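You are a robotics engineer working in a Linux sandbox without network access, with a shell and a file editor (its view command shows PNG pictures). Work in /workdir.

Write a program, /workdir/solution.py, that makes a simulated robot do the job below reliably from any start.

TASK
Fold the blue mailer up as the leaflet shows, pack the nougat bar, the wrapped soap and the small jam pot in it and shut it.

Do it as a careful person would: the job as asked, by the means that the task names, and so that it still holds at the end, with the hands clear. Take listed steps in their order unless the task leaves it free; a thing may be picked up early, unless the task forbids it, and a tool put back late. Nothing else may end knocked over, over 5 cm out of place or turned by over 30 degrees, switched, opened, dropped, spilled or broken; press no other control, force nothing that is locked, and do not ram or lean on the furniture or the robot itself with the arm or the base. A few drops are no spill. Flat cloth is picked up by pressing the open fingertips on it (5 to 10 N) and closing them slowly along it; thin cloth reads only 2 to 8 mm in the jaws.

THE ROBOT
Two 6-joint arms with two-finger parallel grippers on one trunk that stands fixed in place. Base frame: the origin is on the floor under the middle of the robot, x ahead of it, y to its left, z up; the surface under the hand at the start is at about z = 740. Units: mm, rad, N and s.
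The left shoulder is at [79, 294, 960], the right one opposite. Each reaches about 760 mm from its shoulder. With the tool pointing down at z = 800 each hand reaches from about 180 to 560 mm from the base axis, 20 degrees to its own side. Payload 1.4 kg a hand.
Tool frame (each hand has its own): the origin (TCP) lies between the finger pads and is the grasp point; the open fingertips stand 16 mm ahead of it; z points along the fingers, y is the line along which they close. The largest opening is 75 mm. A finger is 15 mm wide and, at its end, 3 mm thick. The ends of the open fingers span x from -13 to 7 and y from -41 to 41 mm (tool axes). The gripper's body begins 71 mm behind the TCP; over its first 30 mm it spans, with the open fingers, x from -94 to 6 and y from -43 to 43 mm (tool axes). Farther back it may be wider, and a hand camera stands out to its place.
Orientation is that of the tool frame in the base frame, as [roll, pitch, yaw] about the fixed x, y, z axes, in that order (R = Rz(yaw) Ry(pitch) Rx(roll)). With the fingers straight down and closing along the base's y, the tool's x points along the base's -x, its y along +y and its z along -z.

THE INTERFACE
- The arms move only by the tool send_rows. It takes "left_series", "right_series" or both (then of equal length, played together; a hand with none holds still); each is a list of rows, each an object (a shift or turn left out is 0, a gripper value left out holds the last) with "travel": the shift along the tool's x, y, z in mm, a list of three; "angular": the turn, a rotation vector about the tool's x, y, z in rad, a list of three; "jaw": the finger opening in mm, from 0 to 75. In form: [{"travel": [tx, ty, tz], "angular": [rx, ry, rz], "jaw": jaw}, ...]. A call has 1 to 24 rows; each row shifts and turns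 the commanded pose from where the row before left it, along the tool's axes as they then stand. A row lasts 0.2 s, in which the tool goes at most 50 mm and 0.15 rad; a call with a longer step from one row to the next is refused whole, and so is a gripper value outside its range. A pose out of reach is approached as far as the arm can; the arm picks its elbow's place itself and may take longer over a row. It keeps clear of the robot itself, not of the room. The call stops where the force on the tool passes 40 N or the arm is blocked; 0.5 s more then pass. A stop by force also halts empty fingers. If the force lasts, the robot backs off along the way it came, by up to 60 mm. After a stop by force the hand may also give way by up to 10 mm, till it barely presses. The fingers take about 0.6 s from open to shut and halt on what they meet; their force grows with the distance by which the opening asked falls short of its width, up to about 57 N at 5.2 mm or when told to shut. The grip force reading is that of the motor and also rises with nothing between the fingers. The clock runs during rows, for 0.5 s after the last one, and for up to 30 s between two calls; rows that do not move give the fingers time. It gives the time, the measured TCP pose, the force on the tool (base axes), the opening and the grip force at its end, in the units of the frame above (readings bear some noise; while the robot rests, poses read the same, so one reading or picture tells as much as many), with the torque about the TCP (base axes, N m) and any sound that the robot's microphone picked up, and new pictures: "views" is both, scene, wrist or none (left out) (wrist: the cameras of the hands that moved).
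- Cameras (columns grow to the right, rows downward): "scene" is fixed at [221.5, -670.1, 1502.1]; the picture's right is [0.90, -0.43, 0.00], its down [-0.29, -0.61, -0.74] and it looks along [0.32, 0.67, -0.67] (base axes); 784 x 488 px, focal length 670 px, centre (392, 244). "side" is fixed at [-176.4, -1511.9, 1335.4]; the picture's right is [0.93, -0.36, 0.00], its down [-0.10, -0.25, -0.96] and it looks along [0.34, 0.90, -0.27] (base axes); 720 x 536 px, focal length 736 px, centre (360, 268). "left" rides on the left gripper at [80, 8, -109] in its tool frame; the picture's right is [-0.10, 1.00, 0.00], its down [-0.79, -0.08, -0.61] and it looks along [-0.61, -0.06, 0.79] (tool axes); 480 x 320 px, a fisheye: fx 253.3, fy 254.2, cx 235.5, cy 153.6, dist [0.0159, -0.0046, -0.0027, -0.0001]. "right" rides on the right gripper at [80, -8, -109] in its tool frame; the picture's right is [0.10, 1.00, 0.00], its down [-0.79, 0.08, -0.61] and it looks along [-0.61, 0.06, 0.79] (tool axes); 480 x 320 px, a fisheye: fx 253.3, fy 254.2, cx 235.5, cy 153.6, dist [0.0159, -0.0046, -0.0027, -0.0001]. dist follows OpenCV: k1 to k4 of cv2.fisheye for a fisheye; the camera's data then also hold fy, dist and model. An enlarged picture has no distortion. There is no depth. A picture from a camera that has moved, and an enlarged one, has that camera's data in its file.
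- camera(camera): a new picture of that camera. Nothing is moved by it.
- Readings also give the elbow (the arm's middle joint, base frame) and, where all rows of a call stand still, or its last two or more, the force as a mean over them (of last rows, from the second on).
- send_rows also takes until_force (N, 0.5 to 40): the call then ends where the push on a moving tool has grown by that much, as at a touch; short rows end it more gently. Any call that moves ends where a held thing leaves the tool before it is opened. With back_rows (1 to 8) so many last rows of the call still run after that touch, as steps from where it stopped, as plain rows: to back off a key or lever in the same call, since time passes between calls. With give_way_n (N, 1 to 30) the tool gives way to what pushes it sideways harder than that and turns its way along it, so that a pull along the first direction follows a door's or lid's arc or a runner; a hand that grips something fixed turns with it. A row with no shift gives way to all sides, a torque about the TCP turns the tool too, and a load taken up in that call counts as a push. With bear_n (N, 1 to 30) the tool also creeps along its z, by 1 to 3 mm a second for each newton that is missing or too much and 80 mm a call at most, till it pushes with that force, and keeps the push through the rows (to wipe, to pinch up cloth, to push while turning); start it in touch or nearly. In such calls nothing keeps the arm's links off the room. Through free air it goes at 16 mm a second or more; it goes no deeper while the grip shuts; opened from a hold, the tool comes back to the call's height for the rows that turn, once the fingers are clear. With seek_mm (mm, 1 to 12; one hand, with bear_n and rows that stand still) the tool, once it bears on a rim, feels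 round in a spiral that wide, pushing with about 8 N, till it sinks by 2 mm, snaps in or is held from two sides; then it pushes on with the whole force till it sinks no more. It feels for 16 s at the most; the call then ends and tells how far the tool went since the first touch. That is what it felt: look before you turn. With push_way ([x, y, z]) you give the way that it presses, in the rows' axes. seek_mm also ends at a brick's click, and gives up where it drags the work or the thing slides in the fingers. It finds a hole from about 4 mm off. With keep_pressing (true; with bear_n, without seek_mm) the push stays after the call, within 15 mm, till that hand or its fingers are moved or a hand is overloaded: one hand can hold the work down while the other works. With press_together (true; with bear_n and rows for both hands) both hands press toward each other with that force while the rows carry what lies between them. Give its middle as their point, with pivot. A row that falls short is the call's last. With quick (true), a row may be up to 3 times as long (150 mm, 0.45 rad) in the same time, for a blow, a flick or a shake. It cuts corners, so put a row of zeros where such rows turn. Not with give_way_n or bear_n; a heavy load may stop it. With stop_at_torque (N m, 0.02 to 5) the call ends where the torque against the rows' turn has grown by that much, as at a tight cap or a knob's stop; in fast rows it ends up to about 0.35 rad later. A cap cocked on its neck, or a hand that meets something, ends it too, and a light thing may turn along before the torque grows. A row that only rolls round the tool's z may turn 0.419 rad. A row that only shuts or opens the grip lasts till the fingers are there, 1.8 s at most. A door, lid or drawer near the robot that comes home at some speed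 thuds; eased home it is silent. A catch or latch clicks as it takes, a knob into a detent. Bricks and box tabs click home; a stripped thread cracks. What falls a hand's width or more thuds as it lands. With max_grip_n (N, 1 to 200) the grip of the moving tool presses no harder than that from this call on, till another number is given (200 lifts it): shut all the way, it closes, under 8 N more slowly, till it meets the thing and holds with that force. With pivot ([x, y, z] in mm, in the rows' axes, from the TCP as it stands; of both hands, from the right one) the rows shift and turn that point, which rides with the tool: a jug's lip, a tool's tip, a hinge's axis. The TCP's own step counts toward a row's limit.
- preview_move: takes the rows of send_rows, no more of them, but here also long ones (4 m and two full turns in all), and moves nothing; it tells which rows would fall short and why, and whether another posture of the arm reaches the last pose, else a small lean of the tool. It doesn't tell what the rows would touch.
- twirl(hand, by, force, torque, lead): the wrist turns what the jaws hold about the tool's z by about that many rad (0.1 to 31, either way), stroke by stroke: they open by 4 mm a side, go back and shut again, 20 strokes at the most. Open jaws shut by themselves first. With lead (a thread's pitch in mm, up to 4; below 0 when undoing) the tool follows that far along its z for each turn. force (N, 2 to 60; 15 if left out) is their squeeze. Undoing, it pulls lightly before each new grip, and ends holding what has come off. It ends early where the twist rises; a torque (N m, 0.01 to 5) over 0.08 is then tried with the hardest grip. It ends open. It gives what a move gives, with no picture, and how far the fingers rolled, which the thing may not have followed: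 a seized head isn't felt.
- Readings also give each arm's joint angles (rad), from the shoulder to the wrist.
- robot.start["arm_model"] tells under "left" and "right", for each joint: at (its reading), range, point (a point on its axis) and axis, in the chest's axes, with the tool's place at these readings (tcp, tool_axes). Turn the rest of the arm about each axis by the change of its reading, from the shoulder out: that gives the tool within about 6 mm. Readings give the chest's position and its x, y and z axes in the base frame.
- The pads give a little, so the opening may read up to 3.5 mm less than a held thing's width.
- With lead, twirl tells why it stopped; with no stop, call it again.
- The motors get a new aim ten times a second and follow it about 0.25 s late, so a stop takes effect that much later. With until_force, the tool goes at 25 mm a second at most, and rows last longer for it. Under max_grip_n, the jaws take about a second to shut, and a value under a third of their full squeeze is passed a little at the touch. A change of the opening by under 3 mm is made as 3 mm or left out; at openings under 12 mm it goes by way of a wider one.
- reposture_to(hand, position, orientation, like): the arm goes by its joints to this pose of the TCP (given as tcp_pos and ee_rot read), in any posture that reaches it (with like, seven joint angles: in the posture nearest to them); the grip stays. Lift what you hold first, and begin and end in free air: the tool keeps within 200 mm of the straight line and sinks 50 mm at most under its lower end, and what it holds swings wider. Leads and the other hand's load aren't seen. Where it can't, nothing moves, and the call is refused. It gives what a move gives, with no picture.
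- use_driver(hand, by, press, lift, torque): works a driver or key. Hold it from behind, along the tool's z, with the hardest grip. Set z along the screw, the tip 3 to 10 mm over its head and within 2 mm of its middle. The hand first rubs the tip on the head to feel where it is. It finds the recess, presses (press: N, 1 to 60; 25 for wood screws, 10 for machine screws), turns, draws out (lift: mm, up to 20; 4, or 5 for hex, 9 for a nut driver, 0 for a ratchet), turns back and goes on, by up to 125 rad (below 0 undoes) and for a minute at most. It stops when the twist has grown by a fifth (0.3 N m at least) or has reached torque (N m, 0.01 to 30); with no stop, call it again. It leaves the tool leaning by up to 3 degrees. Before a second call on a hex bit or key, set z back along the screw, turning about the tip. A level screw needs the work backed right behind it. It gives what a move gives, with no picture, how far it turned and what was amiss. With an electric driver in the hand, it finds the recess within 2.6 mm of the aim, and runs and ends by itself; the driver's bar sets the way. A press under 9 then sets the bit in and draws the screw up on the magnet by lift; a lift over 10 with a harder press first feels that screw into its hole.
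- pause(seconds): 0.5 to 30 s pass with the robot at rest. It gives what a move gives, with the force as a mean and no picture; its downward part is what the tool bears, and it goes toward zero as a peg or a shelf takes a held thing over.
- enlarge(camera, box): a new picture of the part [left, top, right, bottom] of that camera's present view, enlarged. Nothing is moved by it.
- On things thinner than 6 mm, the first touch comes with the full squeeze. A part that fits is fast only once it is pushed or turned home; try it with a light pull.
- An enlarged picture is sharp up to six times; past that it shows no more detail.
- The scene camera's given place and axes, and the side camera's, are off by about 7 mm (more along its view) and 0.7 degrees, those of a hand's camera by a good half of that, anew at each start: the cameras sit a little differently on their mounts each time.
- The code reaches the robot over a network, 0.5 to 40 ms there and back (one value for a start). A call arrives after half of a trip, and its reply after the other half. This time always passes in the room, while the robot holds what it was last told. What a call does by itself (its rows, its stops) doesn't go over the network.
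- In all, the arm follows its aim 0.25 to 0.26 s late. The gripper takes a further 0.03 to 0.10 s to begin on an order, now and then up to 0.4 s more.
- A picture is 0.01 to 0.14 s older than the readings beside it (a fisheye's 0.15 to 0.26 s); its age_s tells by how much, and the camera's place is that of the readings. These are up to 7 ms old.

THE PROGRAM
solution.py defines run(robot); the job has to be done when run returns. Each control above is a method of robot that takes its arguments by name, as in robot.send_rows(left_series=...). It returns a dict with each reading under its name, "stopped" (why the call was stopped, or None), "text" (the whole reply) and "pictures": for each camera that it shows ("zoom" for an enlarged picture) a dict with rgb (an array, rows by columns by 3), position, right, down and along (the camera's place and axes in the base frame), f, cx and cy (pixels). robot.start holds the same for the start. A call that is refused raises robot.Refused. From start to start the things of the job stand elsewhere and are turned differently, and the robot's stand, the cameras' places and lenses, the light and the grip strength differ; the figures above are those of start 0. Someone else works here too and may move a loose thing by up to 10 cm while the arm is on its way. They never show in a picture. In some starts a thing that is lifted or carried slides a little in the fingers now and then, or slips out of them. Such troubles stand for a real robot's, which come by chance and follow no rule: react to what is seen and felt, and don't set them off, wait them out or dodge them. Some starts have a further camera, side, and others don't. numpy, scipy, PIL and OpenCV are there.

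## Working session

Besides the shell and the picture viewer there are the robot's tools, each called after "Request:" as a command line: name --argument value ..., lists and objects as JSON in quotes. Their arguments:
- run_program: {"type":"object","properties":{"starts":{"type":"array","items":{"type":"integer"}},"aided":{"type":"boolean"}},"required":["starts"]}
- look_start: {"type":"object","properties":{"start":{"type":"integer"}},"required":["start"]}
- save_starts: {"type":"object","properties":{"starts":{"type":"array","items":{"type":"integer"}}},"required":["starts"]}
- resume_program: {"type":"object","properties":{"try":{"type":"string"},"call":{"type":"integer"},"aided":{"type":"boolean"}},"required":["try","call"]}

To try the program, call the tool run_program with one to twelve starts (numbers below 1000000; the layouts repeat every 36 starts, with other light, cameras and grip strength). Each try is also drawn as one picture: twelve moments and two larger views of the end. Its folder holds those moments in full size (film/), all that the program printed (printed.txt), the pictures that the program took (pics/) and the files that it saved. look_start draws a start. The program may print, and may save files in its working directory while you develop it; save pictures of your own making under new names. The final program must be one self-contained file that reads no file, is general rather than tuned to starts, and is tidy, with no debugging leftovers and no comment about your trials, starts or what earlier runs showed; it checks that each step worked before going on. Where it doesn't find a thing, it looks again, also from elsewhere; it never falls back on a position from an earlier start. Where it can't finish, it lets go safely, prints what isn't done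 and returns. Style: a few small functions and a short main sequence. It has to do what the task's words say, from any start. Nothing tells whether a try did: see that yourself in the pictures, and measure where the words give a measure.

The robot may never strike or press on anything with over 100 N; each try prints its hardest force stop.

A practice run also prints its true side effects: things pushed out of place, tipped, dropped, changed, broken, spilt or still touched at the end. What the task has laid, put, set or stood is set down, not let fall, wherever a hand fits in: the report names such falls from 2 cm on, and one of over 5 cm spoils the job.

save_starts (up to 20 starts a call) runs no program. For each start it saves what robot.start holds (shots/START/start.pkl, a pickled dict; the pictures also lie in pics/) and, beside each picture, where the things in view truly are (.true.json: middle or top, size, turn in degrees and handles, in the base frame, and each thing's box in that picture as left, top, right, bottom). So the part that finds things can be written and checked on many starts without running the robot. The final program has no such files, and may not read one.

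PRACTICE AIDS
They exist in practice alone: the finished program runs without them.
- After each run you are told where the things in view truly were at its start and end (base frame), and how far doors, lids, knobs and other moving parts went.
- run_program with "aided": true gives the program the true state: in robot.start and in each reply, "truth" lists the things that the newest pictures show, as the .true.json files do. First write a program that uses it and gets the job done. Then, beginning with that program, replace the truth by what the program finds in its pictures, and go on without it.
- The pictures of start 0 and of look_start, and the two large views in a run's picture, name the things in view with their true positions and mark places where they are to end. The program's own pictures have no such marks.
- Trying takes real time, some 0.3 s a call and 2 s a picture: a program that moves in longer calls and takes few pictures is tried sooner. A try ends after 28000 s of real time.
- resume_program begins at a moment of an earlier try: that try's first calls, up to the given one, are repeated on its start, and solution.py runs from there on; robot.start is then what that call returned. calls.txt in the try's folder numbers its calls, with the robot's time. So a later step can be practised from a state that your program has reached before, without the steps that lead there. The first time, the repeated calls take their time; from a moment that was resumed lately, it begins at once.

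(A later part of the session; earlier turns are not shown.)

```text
truly, parts that move: blue mailer front wall turns from 90 (shut) to 0 (open) degrees: 0 at the start, 0 to 138.5 on the way, 89.1 at the end; blue mailer left front ear turns from 90 (shut) to 0 (open) degrees: -0 at the start, -3 to 165.9 on the way, 89.5 at the end; blue mailer left outer wall turns from 90 (shut) to 0 (open) degrees: -0 at the start, -5.8 to 90.5 on the way, 89.6 at the end; blue mailer back wall turns from 90 (shut) to 0 (open) degrees: -0 at the start, -1.4 to 92.4 on the way, 91.2 at the end; blue mailer left wall top turns from 90 (shut) to 0 (open) degrees: 0 at the start, -1.1 to 80.3 on the way, 80.2 at the end; blue mailer left back ear turns from 90 (shut) to 0 (open) degrees: 0 at the start, -1.3 to 169.4 on the way, 89.5 at the end; blue mailer right front ear turns from 90 (shut) to 0 (open) degrees: -0 at the start, -3.1 to 172 on the way, 89.5 at the end; blue mailer right outer wall turns from 90 (shut) to 0 (open) degrees: -0 at the start, -1.4 to 90.4 on the way, 89.6 at the end
The mailer is folded, packed and shut.

start 323: the program ran to its end; ended at 562 s after 349 calls; force stops 0; side effects: none; picture: runs/092_start323/film.png
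truly, at the start (base frame, mm): blue mailer middle [425.0, -181.0, 741.0], turned -101.0 degrees; nougat bar middle [761.0, 147.0, 748.0], turned -63.0 degrees; blue mailer inside top [429.0, -182.0, 743.0], turned -101.0 degrees; wrapped soap middle [453.0, 91.0, 750.0], turned -162.0 degrees; small jam pot middle [591.0, 83.0, 755.0], turned -2.0 degrees; blue mailer front wall middle [340.0, -164.0, 741.0], turned to -0.0 degrees (shut 90.0, open 0.0); blue mailer left front ear middle [364.0, -51.0, 741.0], turned to -0.0 degrees (shut 90.0, open 0.0); blue mailer right front ear middle [319.0, -277.0, 741.0], turned to -0.0 degrees (shut 90.0, open 0.0); blue mailer left outer wall middle [450.0, -59.0, 741.0], turned to -0.0 degrees (shut 90.0, open 0.0); blue mailer right outer wall middle [401.0, -303.0, 741.0], turned to -0.0 degrees (shut 90.0, open 0.0); blue mailer left wall top middle [456.0, -26.0, 741.0], turned to 0.0 degrees (shut 90.0, open 0.0); blue mailer back wall middle [511.0, -198.0, 741.0], turned to -0.0 degrees (shut 90.0, open 0.0); blue mailer right wall top middle [394.0, -336.0, 741.0], turned to 0.0 degrees (shut 90.0, open 0.0); blue mailer left inner wall middle [463.0, 6.0, 741.0], turned to 0.0 degrees (shut 90.0, open 0.0); blue mailer left back ear middle [532.0, -85.0, 741.0], turned to 0.0 degrees (shut 90.0, open 0.0); blue mailer right inner wall middle [388.0, -368.0, 741.0], turned to 0.0 degrees (shut 90.0, open 0.0)
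truly, at the end (base frame, mm): blue mailer middle [400.0, -85.0, 741.0], turned -92.0 degrees; nougat bar middle [402.0, -85.0, 751.0], turned -2.0 degrees; blue mailer inside top [404.0, -85.0, 743.0], turned -92.0 degrees; wrapped soap middle [406.0, -41.0, 753.0], turned 176.0 degrees; small jam pot middle [392.0, -134.0, 758.0], turned 16.0 degrees; blue mailer right wall top middle [397.0, -175.0, 803.0], turned to 80.2 degrees (shut 90.0, open 0.0); blue mailer right front ear middle [365.0, -174.0, 771.0], turned to 89.5 degrees (shut 90.0, open 0.0); blue mailer right outer wall middle [397.0, -179.0, 772.0], turned to 89.6 degrees (shut 90.0, open 0.0); blue mailer right inner wall middle [397.0, -172.0, 774.0], turned to 99.0 degrees (shut 90.0, open 0.0); blue mailer right lid wing middle [398.0, -166.0, 778.0], turned to 92.7 degrees (shut 90.0, open 0.0); blue mailer right back ear middle [428.0, -176.0, 770.0], turned to 89.5 degrees (shut 90.0, open 0.0); blue mailer lid middle [400.0, -85.0, 800.0], turned to 91.2 degrees (shut 90.0, open 0.0); blue mailer front wall middle [343.0, -84.0, 772.0], turned to 89.2 degrees (shut 90.0, open 0.0); blue mailer tuck flap middle [346.0, -84.0, 771.0], turned to 88.4 degrees (shut 90.0, open 0.0); blue mailer back wall middle [456.0, -87.0, 772.0], turned to 91.2 degrees (shut 90.0, open 0.0); blue mailer left wall top middle [403.0, 5.0, 803.0], turned to 82.5 degrees (shut 90.0, open 0.0)
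truly, parts that move: blue mailer front wall turns from 90 (shut) to 0 (open) degrees: -0 at the start, -0 to 137.4 on the way, 89.2 at the end; blue mailer left front ear turns from 90 (shut) to 0 (open) degrees: -0 at the start, -2.2 to 165.7 on the way, 89.5 at the end; blue mailer right front ear turns from 90 (shut) to 0 (open) degrees: -0 at the start, -2.3 to 172 on the way, 89.5 at the end; blue mailer left outer wall turns from 90 (shut) to 0 (open) degrees: -0 at the start, -2.4 to 90.5 on the way, 89.6 at the end; blue mailer right outer wall turns from 90 (shut) to 0 (open) degrees: -0 at the start, -1.3 to 90.4 on the way, 89.6 at the end; blue mailer left wall top turns from 90 (shut) to 0 (open) degrees: 0 at the start, -0.4 to 82.6 on the way, 82.5 at the end; blue mailer back wall turns from 90 (shut) to 0 (open) degrees: -0 at the start, -1.3 to 91.3 on the way, 91.2 at the end; blue mailer right wall top turns from 90 (shut) to 0 (open) degrees: 0 at the start, 0 to 98.5 on the way, 80.2 at the end
The mailer is folded, packed and shut.
```

```bash
cd /workdir; ls; wc -l src/*.py
```

```text
dev
old
pics
runs
shots
solution.py
src
start0
tmp
  178 src/a_geom.py
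  191 src/b_vision.py
  329 src/c_robot.py
  443 src/d_fold.py
  233 src/e_pack.py
  102 src/f_close.py
   26 src/g_main.py
 1502 total
```

```bash
cd /workdir; cat src/d_fold.py
```

```text
# ---------------------------------------------------------------- front and back walls

PINCH_V = -25
FORK_LEAN = 14
HANGING = 28
FINGER = np.array([(x, s * y, z) for z, y, xs in ((16, 3, (5, -8)), (5, 4.5, (6, -17)), (-5, 6, (6.5, -25)),
                                                  (-15, 7.5, (7, -34)), (-25, 9, (8, -45)), (-37, 13, (9, -60)))
                   for x in xs for s in (1, -1)], float)


def up(height):
    return shift(z=height)


def sweep(start, end, step):
    return np.linspace(start, end, int(abs(end - start) / step) + 2)[1:]


def shut(bot, hand, **how):
    """Closes the fingers where they are and gives the opening."""
    grip = bot.aim(hand)
    bot.move(hand, up(1) @ grip, up(.5) @ grip, grip, jaw=0, **how)
    return bot.opening(hand)


def pry_pose(tilt, opening=72, back=0):
    """One fingertip on the base just inside the front crease, the other beyond the front wall's edge."""
    return tool_at(rot(V, tilt) @ facing(-Z, -V), (-47 - back, PINCH_V, CARD / 2), fingertip(-1, opening))


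def fork(rest, angle, extra=0):
    """One finger under the edge of the front wall, which rested at rest and is now at angle; gives the opening too."""
    def edge(angle):
        return apply(panel('front', front=angle), (-117.7, PINCH_V, -CARD / 2))

    depth = (edge(rest)[2] - .75) / cos(FORK_LEAN)
    width = depth * cos(FORK_LEAN + angle) / sin(FORK_LEAN + angle) + CARD + extra
    return tool_at(rot(V, -FORK_LEAN) @ facing(-Z, -V), edge(angle), fingertip(1, width) - depth * Z), width, depth


def handier_place(bot, least_x):
    """A pose near the blank's own where its front wall is easier to reach, away from the goods and the leaflet."""
    def ease(box):
        return bot.arms[RIGHT].ease([box @ goal for goal in goals], least_elbow=.95)

    goals = pry_pose(-14), pry_pose(34)
    old, best = apply(bot.box, EDGE_PLACE), (ease(bot.box), None)
    changes = [(x, y, turn) for x in range(-60, 41, 20) for y in range(0, -181, -30) for turn in range(0, -41, -10)]
    if best[0] > .03:
        return None
    for x, y, turn in sorted(changes, key=lambda change: norm(vec(*change) * (1, .7, 4))):
        moved = shift(x, y) @ bot.box @ pose(rot(Z, turn))
        new = apply(moved, EDGE_PLACE)
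        left_edge = np.where(abs(new[:, :1] - old[:, 0]) < 25, old[:, 1], -70).max(1)
        if (best[0] < .13 and new[:, 0].max() < max(old[:, 0].max() + 21, 600) and moved[0, 3] > least_x
                and (new[:, 1] < left_edge + 3).all()):
            best = max(best, (ease(moved), moved), key=lambda pair: pair[0])
    return best[1]


def slide_blank(bot, place):
    """Slides the blank there under both fingertips; pressed on a side flap, it turns with them."""
    arm, change = bot.arms[RIGHT], place @ inv(bot.box)
    spots = [apply(bot.box, (0, v, CARD / 2)) for v in (-190, -125, -40, 30)]
    start = max((tool_at(leaning(arm.bearing(spot), lean), spot) for spot in spots for lean in (5, 20)),
                key=lambda start: min(.15, arm.ease([start, change @ start])))
    way = (inv(place) @ (change @ start - start))[:3, 3]
    bot.go(RIGHT, up(60) @ start, up(5) @ start, jaw=56)
    bot.go(RIGHT, start, step=2, push=-9 * Z)
    bot.box = place
    bot.go(RIGHT, change @ start, step=8, turn=3, push=4.5 * way / norm(way) - 9 * Z)
    bot.go(RIGHT, up(50) @ change @ start, step=12)


def refind_blank(bot):
    """Looks for the blank from high above its last known place."""
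    arm, above = bot.arms[RIGHT], bot.box[:3, 3] + 160 * Z
    bot.go(RIGHT, max((tool_at(leaning(arm.bearing(above), lean), above) for lean in (10, 25, 40)),
                      key=lambda goal: min(.15, arm.ease([goal]))), jaw=72)
    found = find_blank([bot.photograph(RIGHT)], heading(bot.box[:, 0]) + np.arange(-48, 49, 3))
    bot.box = bot.box if found is None else found
    bot.look(RIGHT, {'front': 8})


def hover_at_front(bot, least_x):
    """Comes over the front wall and looks until the blank is found right under the hand and in easy reach."""
    for _ in range(6):
        place, before = handier_place(bot, least_x), bot.box
        if place is not None:
            slide_blank(bot, place)
        else:
            bot.move(RIGHT, up(45) @ pry_pose(-2), jaw=72)
            if bot.look(RIGHT, {'front': 8}) and norm(twist(inv(before) @ bot.box)) < 20:
                return
        refind_blank(bot)
    raise Stuck('the front wall could not be reached')


def pry_front(bot, press):
    """Holds the base down with one finger while the other catches the front wall's edge and tips it up."""
    bot.move(RIGHT, up(4) @ pry_pose(-2), jaw=72)
    bot.move(RIGHT, pry_pose(-2), step=2, push=-8 * Z)
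    bot.move(RIGHT, *[pry_pose(-2)] * 3, push=-press * Z)
    bot.move(RIGHT, *[pry_pose(-2, back=-k) for k in (.2, .4, .6)], jaw=0, max_grip_n=10, push=-press * Z)
    width = bot.opening(RIGHT)
    bot.move(RIGHT, *[pry_pose(tilt, width, 36 - width / 2) for tilt in sweep(0, 32, 4)], push=(2 - press) * Z)
    bot.go(RIGHT, jaw=75, push=(2 - press) * Z, max_grip_n=200)
    bot.folds['front'] = bot.folds.get('front', 0) * .6 + 12


def front_grip(angle, height, v=PINCH_V, skew=0):
    """The fingers on both faces of the front wall, with their tips so high above its crease."""
    return panel('front', front=angle) @ tool_at(rot(Z, skew) @ facing(U, -V), (-56.5 - height, v, 0))


def pinch_front(bot):
    """Gets one finger under the half-raised front wall and lifts it upright between both."""
    def lift(angles, **how):
        bot.move(RIGHT, *[fork(rest, angle)[0] for angle in angles], **how)

    rest = bot.folds['front']
    start, width, depth = fork(rest, rest, 8)
    bot.move(RIGHT, shift(-7, 0, 30) @ start, shift(-7, 0, 1) @ start, jaw=min(75, width))
    bot.move(RIGHT, fork(rest, rest, 4)[0], step=4)
    lift(np.linspace(rest, rest + 3, 5), jaw=0, max_grip_n=12, push=-5 * Z)
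    lift(sweep(rest + 3, rest + 13, 3), push=-5 * Z)
    lift(sweep(rest + 13, 90 - FORK_LEAN, 6), jaw=0, max_grip_n=200, push=-6 * Z)
    bot.move(RIGHT, front_grip(88, 63 - depth), push=-4 * Z)
    bot.folds['front'] = 87
    if 1.5 < bot.opening(RIGHT) < 4.5 and bot.look(RIGHT, {'front': 2}):
        u, v, _ = apply(inv(bot.box @ panel('front', **bot.folds)) @ bot.measured(RIGHT), TIP)
        return -56.5 - u, v
    bot.go(RIGHT, jaw=50)
    bot.folds['front'] = rest


def take_front_wall(bot):
    """Ends with the front wall upright in the right hand; gives the grip's height and place along it."""
    press, least_x = 25, bot.box[0, 3] - 75
    for _ in range(12):
        try:
            hover_at_front(bot, least_x)
            if bot.folds['front'] < 17:
                pry_front(bot, press)
            elif grip := pinch_front(bot):
                return grip
        except Blocked:
            press = max(19, press - 2)
            bot.go(RIGHT, jaw=75, max_grip_n=200)
            bot.go(RIGHT, up(25) @ bot.arms[RIGHT].goal)
    raise Stuck('the front wall could not be raised')


def overbend_walls(bot):
    """The left hand takes a back ear of the hanging blank and bends the front and back creases far over."""
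    def ear_grip(v=100):
        return tool_at(facing(-V, -U), (88, v, 0))

    def bent(front, back=0):
        return about(-56.5 * U, V, HANGING - front) @ panel('back', back=back) @ ear_grip()

    bot.move(LEFT, ear_grip(200), jaw=70)
    bot.move(LEFT, ear_grip(), step=25)
    if not 1.3 < shut(bot, LEFT) < 4.5:
        raise Stuck('the back ear was not caught')
    bot.move(LEFT, *map(bent, sweep(HANGING, 148, 7)))
    bot.move(LEFT, *map(bent, sweep(148, 15, 7)))
    bot.move(LEFT, *[bent(15, angle) for angle in sweep(0, 160, 7)])
    bot.robot.pause(seconds=4)
    bot.move(LEFT, *[bent(15, angle) for angle in sweep(160, 80, 7)], bent(HANGING, 70))


def crease_walls(bot, grip, place):
    """Hangs the blank from its front wall to have the walls creased, and then sets it down at the place."""
    hinge = pose(rot(Z, 20) @ rot(U, 35), (300, -80, 980)) @ shift(56.5)
    bot.move(RIGHT, up(60) @ front_grip(85, *grip), up(220) @ front_grip(62, *grip),
             inv(bot.box) @ hinge @ front_grip(62, *grip), step=25, turn=6)
    bot.box = hinge @ about(-56.5 * U, V, 62 - HANGING)
    try:
        overbend_walls(bot)
    finally:
        bot.go(LEFT, jaw=60)
        bot.go(LEFT, bot.arms[LEFT].goal @ up(-90))
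        bot.park(LEFT)
        bot.box = place
        bot.move(RIGHT, up(150) @ front_grip(62, *grip), up(40) @ front_grip(70, *grip),
                 up(2) @ front_grip(88, *grip), step=20)
    bot.move(RIGHT, front_grip(75, *grip), front_grip(62, *grip), jaw=36)
    bot.folds = {'front': 58, 'back': 66}


def regrasp_front(bot, angle):
    """Takes the leaning front wall near its right end; tells whether it is in the fingers."""
    bot.move(RIGHT, front_grip(angle, 100, -55, 25))
    if not bot.look(RIGHT, {'front': 5, 'back': 8, 'lid': 4}, slack=10):
        return False
    bot.move(RIGHT, *[front_grip(angle, height, -55, 25) for height in (80, 50, 33)], jaw=44, step=20)
    bot.move(RIGHT, *[front_grip(angle + more, 33, -55, 25) for more in (1, 3, 5, 7)], jaw=0)
    if 1.3 < bot.opening(RIGHT) < 4.5:
        return True
    bot.go(RIGHT, jaw=44)
    return False


def hold_front(bot):
    """Holds the blank down by its upright front wall, clear of the left ears."""
    place = bot.box
    if not any(regrasp_front(bot, angle) for angle in (62, 60, 66)):
        raise Stuck('the front wall was not caught again')
    bot.move(RIGHT, front_grip(90, 33, -55, 25), push=-4 * Z)
    bot.box, bot.folds['front'] = place, 90
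    bot.move(RIGHT, front_grip(90, 33, -55, 25), step=15, push=-10 * Z)


# ---------------------------------------------------------------- ears

def rod(side, azimuth, pitch):
    """The tool's axes with the shut fingers reaching in from that side, turned by azimuth toward the lid."""
    return facing(vec(sin(azimuth) * cos(pitch), -side * cos(azimuth) * cos(pitch), -sin(pitch)),
                  vec(-cos(azimuth), -side * sin(azimuth), 0))


def front_ear_path(side):
    """The shut fingers sweep the front ear round until it nearly lies on the front wall."""
    axes = facing(vec(.18, -.84 if side > 0 else .36, -1), side * V)
    wall, path = panel('front', front=90), []
    finger = (FINGER - TIP) @ axes.T @ wall[:3, :3]
    finger = finger[finger[:, 0] > -22]
    for angle in (-25, 0, 20, 40, 60, 80, 100, 120, 135, 150, 160, 168, 174):
        normal = vec(0, -side * sin(angle), cos(angle))
        touch = vec(-91.5, side * (89.9 + 38 * cos(angle)), 38 * sin(angle)) - normal * CARD / 2
        path.append(tool_at(axes, apply(wall, touch - finger[(finger @ normal).argmax()] * (0, 1, 1))))
    return path


def back_ear_path(side, wall):
    way = ((0, -22, 172), (0, -16, 124), (.05, 2, 127), (.2, 20, 122), (.5, 34, 106), (.75, 37, 86), (.9, 29, 64),
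           (1, 18, 55), (1, 10, 52), (1, 5, 52))
    return [tool_at(rod(side, 25 + 21 * part, 32 + 8 * part), apply(panel('back', back=wall), (80.5, side * v, off)))
            for part, off, v in way]


def fold_ears(bot, hand):
    """Overbends both ears of the hand's side so that they stay turned in."""
    side = SIDE[hand]
    front, back = front_ear_path(side), back_ear_path(side, bot.folds['back'])
    walls = {'back': 4, 'lid': 3}
    bot.move(hand, shift(0, side * 40, 90) @ front[0], jaw=0)
    bot.look(hand, walls)
    bot.move(hand, shift(0, side * 10, 30) @ front[0], front[0])
    bot.move(hand, *front[1:-3], step=15)
    bot.move(hand, *front[-3:], shift(-2) @ front[-1], push=-4.5 * U)
    bot.move(hand, front[-5], front[-7], shift(0, side * 20, 70) @ front[-7])
    bot.folds[hand + ' front ear'] = 87
    bot.move(hand, shift(-30, side * 40, 90) @ back[0])
    bot.look(hand, {**walls, hand + ' front ear': 5})
    back = back_ear_path(side, bot.folds['back'] - 2 * (side > 0))
    bot.move(hand, *back[:2])
    bot.move(hand, *back[2:], step=15)
    bot.move(hand, back[-3], shift(-10, side * 10, 70) @ back[-3])
    bot.folds[hand + ' back ear'] = 87


def stroke_back_wall(bot):
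    """A stroke along the top of the left back ear pulls the back wall up; it springs back only a little."""
    start, *stroke = [tool_at(rod(1, 20, 12), (u, 73, z)) for u, z in ((38, 63), (30, 61), (20, 57), (12, 53))]
    bot.move(LEFT, shift(0, 10, 43) @ start, up(33) @ start)
    bot.move(LEFT, start, step=12, push=-6 * Z)
    bot.move(LEFT, *stroke, step=6, push=-8 * Z)
    bot.move(LEFT, up(15) @ stroke[-1], up(45) @ stroke[-1], shift(-20, 80, 75) @ stroke[-1])
    bot.folds['back'] = 76


def astride_axes(side, tilt, lean):
    return rot(U, -side * tilt) @ rot(V, -lean) @ facing(-Z, -U)


def at_ears(side, u, v, height):
    return tool_at(astride_axes(side, 0, 38), (u, side * v, height))


def right_walls(bot):
    """Takes the right ears and turns the back and front walls upright, against the hold of the left double wall."""
    def grip(wall, angle):
        way, u = (1, 20) if wall == 'back' else (-1, -11)
        return about(way * 56.5 * U, way * V, 90 - angle) @ at_ears(-1, u, 89.9, 26)

    presses = {wall: [12, 15, 19, 19, 22, 22] for wall in ('back', 'front')}
    hover = shift(-45, -15, 60) @ grip('back', 88)
    while all(presses.values()):
        bot.move(RIGHT, hover, jaw=30)
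        bot.look(RIGHT, {'front': 8, 'back': 8, 'lid': 3, 'right back ear': 4}, slack=3)
        wall = min(presses, key=bot.folds.get)
        angle = bot.folds[wall]
        if angle > 85:
            bot.move(RIGHT, shift(0, -75, 10) @ hover)
            return
        bot.move(RIGHT, shift(-15, 0, 45) @ grip(wall, angle), grip(wall, angle), step=20)
        shut(bot, RIGHT)
        bot.go(LEFT, jaw=0, max_grip_n=12)
        bot.move(RIGHT, *[grip(wall, 88)] * 3, turn=2.5, push=-presses[wall].pop(0) * Z)
        bot.go(LEFT, jaw=0, max_grip_n=200)
        bot.folds[wall] = 87
        bot.move(RIGHT, grip(wall, 88), grip(wall, 88), shift(-15, 0, 45) @ grip(wall, 88), jaw=30)
    raise Stuck('the walls would not stay upright')


# ---------------------------------------------------------------- side walls

def astride(side, height, opening=9):
    """One finger on each face of the side wall."""
    return tool_at(astride_axes(side, 0, 30), (-8, side * (94.5 - opening / 2), height))


def caliper(side, fold, low=32):
    """One fingertip backs the upright outer wall, the other holds the inner wall at that fold."""
    along = np.interp(fold, (90, 150), (45, 51))
    inner = (vec(93.3 - 6.8 * sin(fold / 2), 61 + 6.8 * cos(fold / 2)) + along * vec(-sin(fold), cos(fold))
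             + CARD / 2 * vec(cos(fold), sin(fold)))
    span = vec(94.6, low) - inner
    v, z = inner + span / 2
    return tool_at(astride_axes(side, -heading(span), 30), (-8, side * v, z)), norm(span)


def raise_side(bot, hand, lift):
    """The other hand lifts this side of the box and lowers its flap onto the fingers, which push it up and over."""
    side, holder = SIDE[hand], OTHER[hand]
    (over, width), hold = caliper(side, 70), bot.aim(holder)

    def finger(v, z, opening=0):
        return tool_at(over[:3, :3], (-8, side * v, z), fingertip(-side, opening))

    pokes = [(7, 190, 100)] + [(u, v, z) for u, z in ((20, 36), (-8, 24)) for v in (125, 85, 85, 125)]
    bot.move(hand, *[at_ears(side, *poke) for poke in pokes], jaw=0)
    bot.move(hand, finger(255, 135))
    bot.move(holder, lift @ hold, step=15)
    bot.move(hand, finger(260, 55), finger(185, 57))
    bot.move(holder, *[blend(hold, lift @ hold, part) for part in (.7, .45, .25, .12, .05)])
    bot.move(holder, hold, hold, hold, push=-8 * Z)
    bot.folds.update({hand + ' outer': 28, hand + ' top': 5, hand + ' inner': 5})
    bot.move(hand, finger(152, 88), finger(120, 98, width / 2), finger(95, 106, width), jaw=(0, width / 2, width),
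             step=20)
    bot.move(hand, finger(72, 105, width), finger(56, 94, width), over, step=15)
    rolls, widths = zip(*[caliper(side, fold, np.interp(fold, (90, 150), (32, 13)))
                          for fold in (90, 105, 120, 135, 148)])
    bot.move(hand, *rolls, jaw=widths)
    bot.folds.update({f'{hand} {name}': 90 for name in ('front ear', 'back ear', 'outer', 'top', 'inner')})


def squeeze_side(bot, hand):
    """Squeezes the rolled inner wall flat on the ears, which clamps them."""
    side, widths = SIDE[hand], (38, 32, 25, 18, 11)
    bot.move(hand, *[astride(side, 9 + k, width - 2) for k, width in enumerate(widths)], jaw=widths, max_grip_n=200)
    bot.move(hand, *[astride(side, height) for height in (13.5, 14, 14.5)], jaw=0)
    if not 6.5 < bot.opening(hand) < 11:
        raise Stuck(f'the {hand} wall did not roll over')


def press_tabs(bot, hand):
    """Leans the hand till its palm lies on the double wall and sinks with a light grip till both tabs have clicked."""
    def palm(height, u=36):
        return tool_at(astride_axes(side, 0, 47), (u, side * 90, height))

    def creep(height, **how):
        if bot.clicks < 2:
            bot.move(hand, *[up(height * k / 4) @ bot.aim(hand) for k in range(1, 5)], **how)

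    def sink(step, lowest, most, **how):
        while bot.clicks < 2 and apply(bot.aim(hand), TIP)[2] > lowest and bot.reply[hand + '_contact_force'][2] < most:
            creep(-step, **how)

    side = SIDE[hand]
    if bot.clicks >= 2:
        return
    bot.move(hand, astride(side, 16), astride(side, 20), palm(30, 0), palm(30, 42), palm(26), jaw=13, step=10, turn=4)
    for grip in 9, 12, 6, 9:
        if bot.clicks < 2:
            bot.move(hand, palm(14), jaw=12, step=4, max_grip_n=200)
            sink(2.5, 3, 14)
            creep(2, jaw=0, max_grip_n=grip)
            sink(1.5, -9, 27, jaw=0, max_grip_n=grip)
            bot.move(hand, palm(14), palm(20), palm(26), jaw=14, max_grip_n=200)
    if not bot.clicks:
        raise Stuck(f'the tabs of the {hand} wall did not click')
    bot.move(hand, astride(side, 26), jaw=18, turn=5)


def hold_side(bot, hand):
    side = SIDE[hand]
    bot.move(hand, *[astride(side, height) for height in (80, 78, 55, 39)], jaw=26)
    bot.move(hand, *[astride(side, height) for height in (38, 37.5, 37)], jaw=0)
    if not 6.5 < bot.opening(hand) < 11:
        raise Stuck(f'the {hand} wall was not caught')


def release_side(bot, hand, away):
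    grip = bot.aim(hand)
    bot.move(hand, up(1) @ grip, up(2) @ grip, up(3) @ grip, shift(-10, 0, 70) @ grip, shift(*away) @ grip, jaw=28)


def release_front(bot):
    grip = bot.aim(RIGHT)
    bot.go(RIGHT, jaw=40)
    bot.move(RIGHT, grip @ up(-50), shift(0, -60, 40) @ grip @ up(-50))


def carry(bot, hand, place, height=6):
    """The hand that holds the box takes it there."""
    grip = bot.aim(hand)
    bot.move(hand, up(height) @ grip, inv(bot.box) @ place @ up(height) @ grip, step=25, turn=5)
    bot.box = place
    bot.move(hand, grip, push=-6 * Z)


def fold_tray(bot):
    """Steps 2 to 5 of the leaflet. The left wall clamps the ears until the right one is locked."""
    x = 395 + np.clip(bot.box[0, 3] - 450, 0, 15)
    grip = take_front_wall(bot)
    crease_walls(bot, grip, on_table(x, -280, -12))
    hold_front(bot)
    fold_ears(bot, LEFT)
    bot.move(LEFT, shift(0, 130, 30) @ bot.aim(LEFT))
    carry(bot, RIGHT, on_table(x - 10, -175, -25), 4)
    stroke_back_wall(bot)
    raise_side(bot, LEFT, about(-150 * V, U, 15))
    squeeze_side(bot, LEFT)
    release_front(bot)
    carry(bot, LEFT, on_table(x + 5, -175, -10))
    fold_ears(bot, RIGHT)
    right_walls(bot)
    left_clicks, bot.clicks = bot.clicks, 0
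    raise_side(bot, RIGHT, up(25) @ about(93.3 * V, -U, 14))
    squeeze_side(bot, RIGHT)
    press_tabs(bot, RIGHT)
    shut(bot, RIGHT, push=-8 * Z)
    bot.clicks = left_clicks
    press_tabs(bot, LEFT)
    release_side(bot, LEFT, (-20, 120, 130))
    carry(bot, RIGHT, on_table(x, -185, -40))
    release_side(bot, RIGHT, (10, -40, 150))
    bot.park(RIGHT)
```

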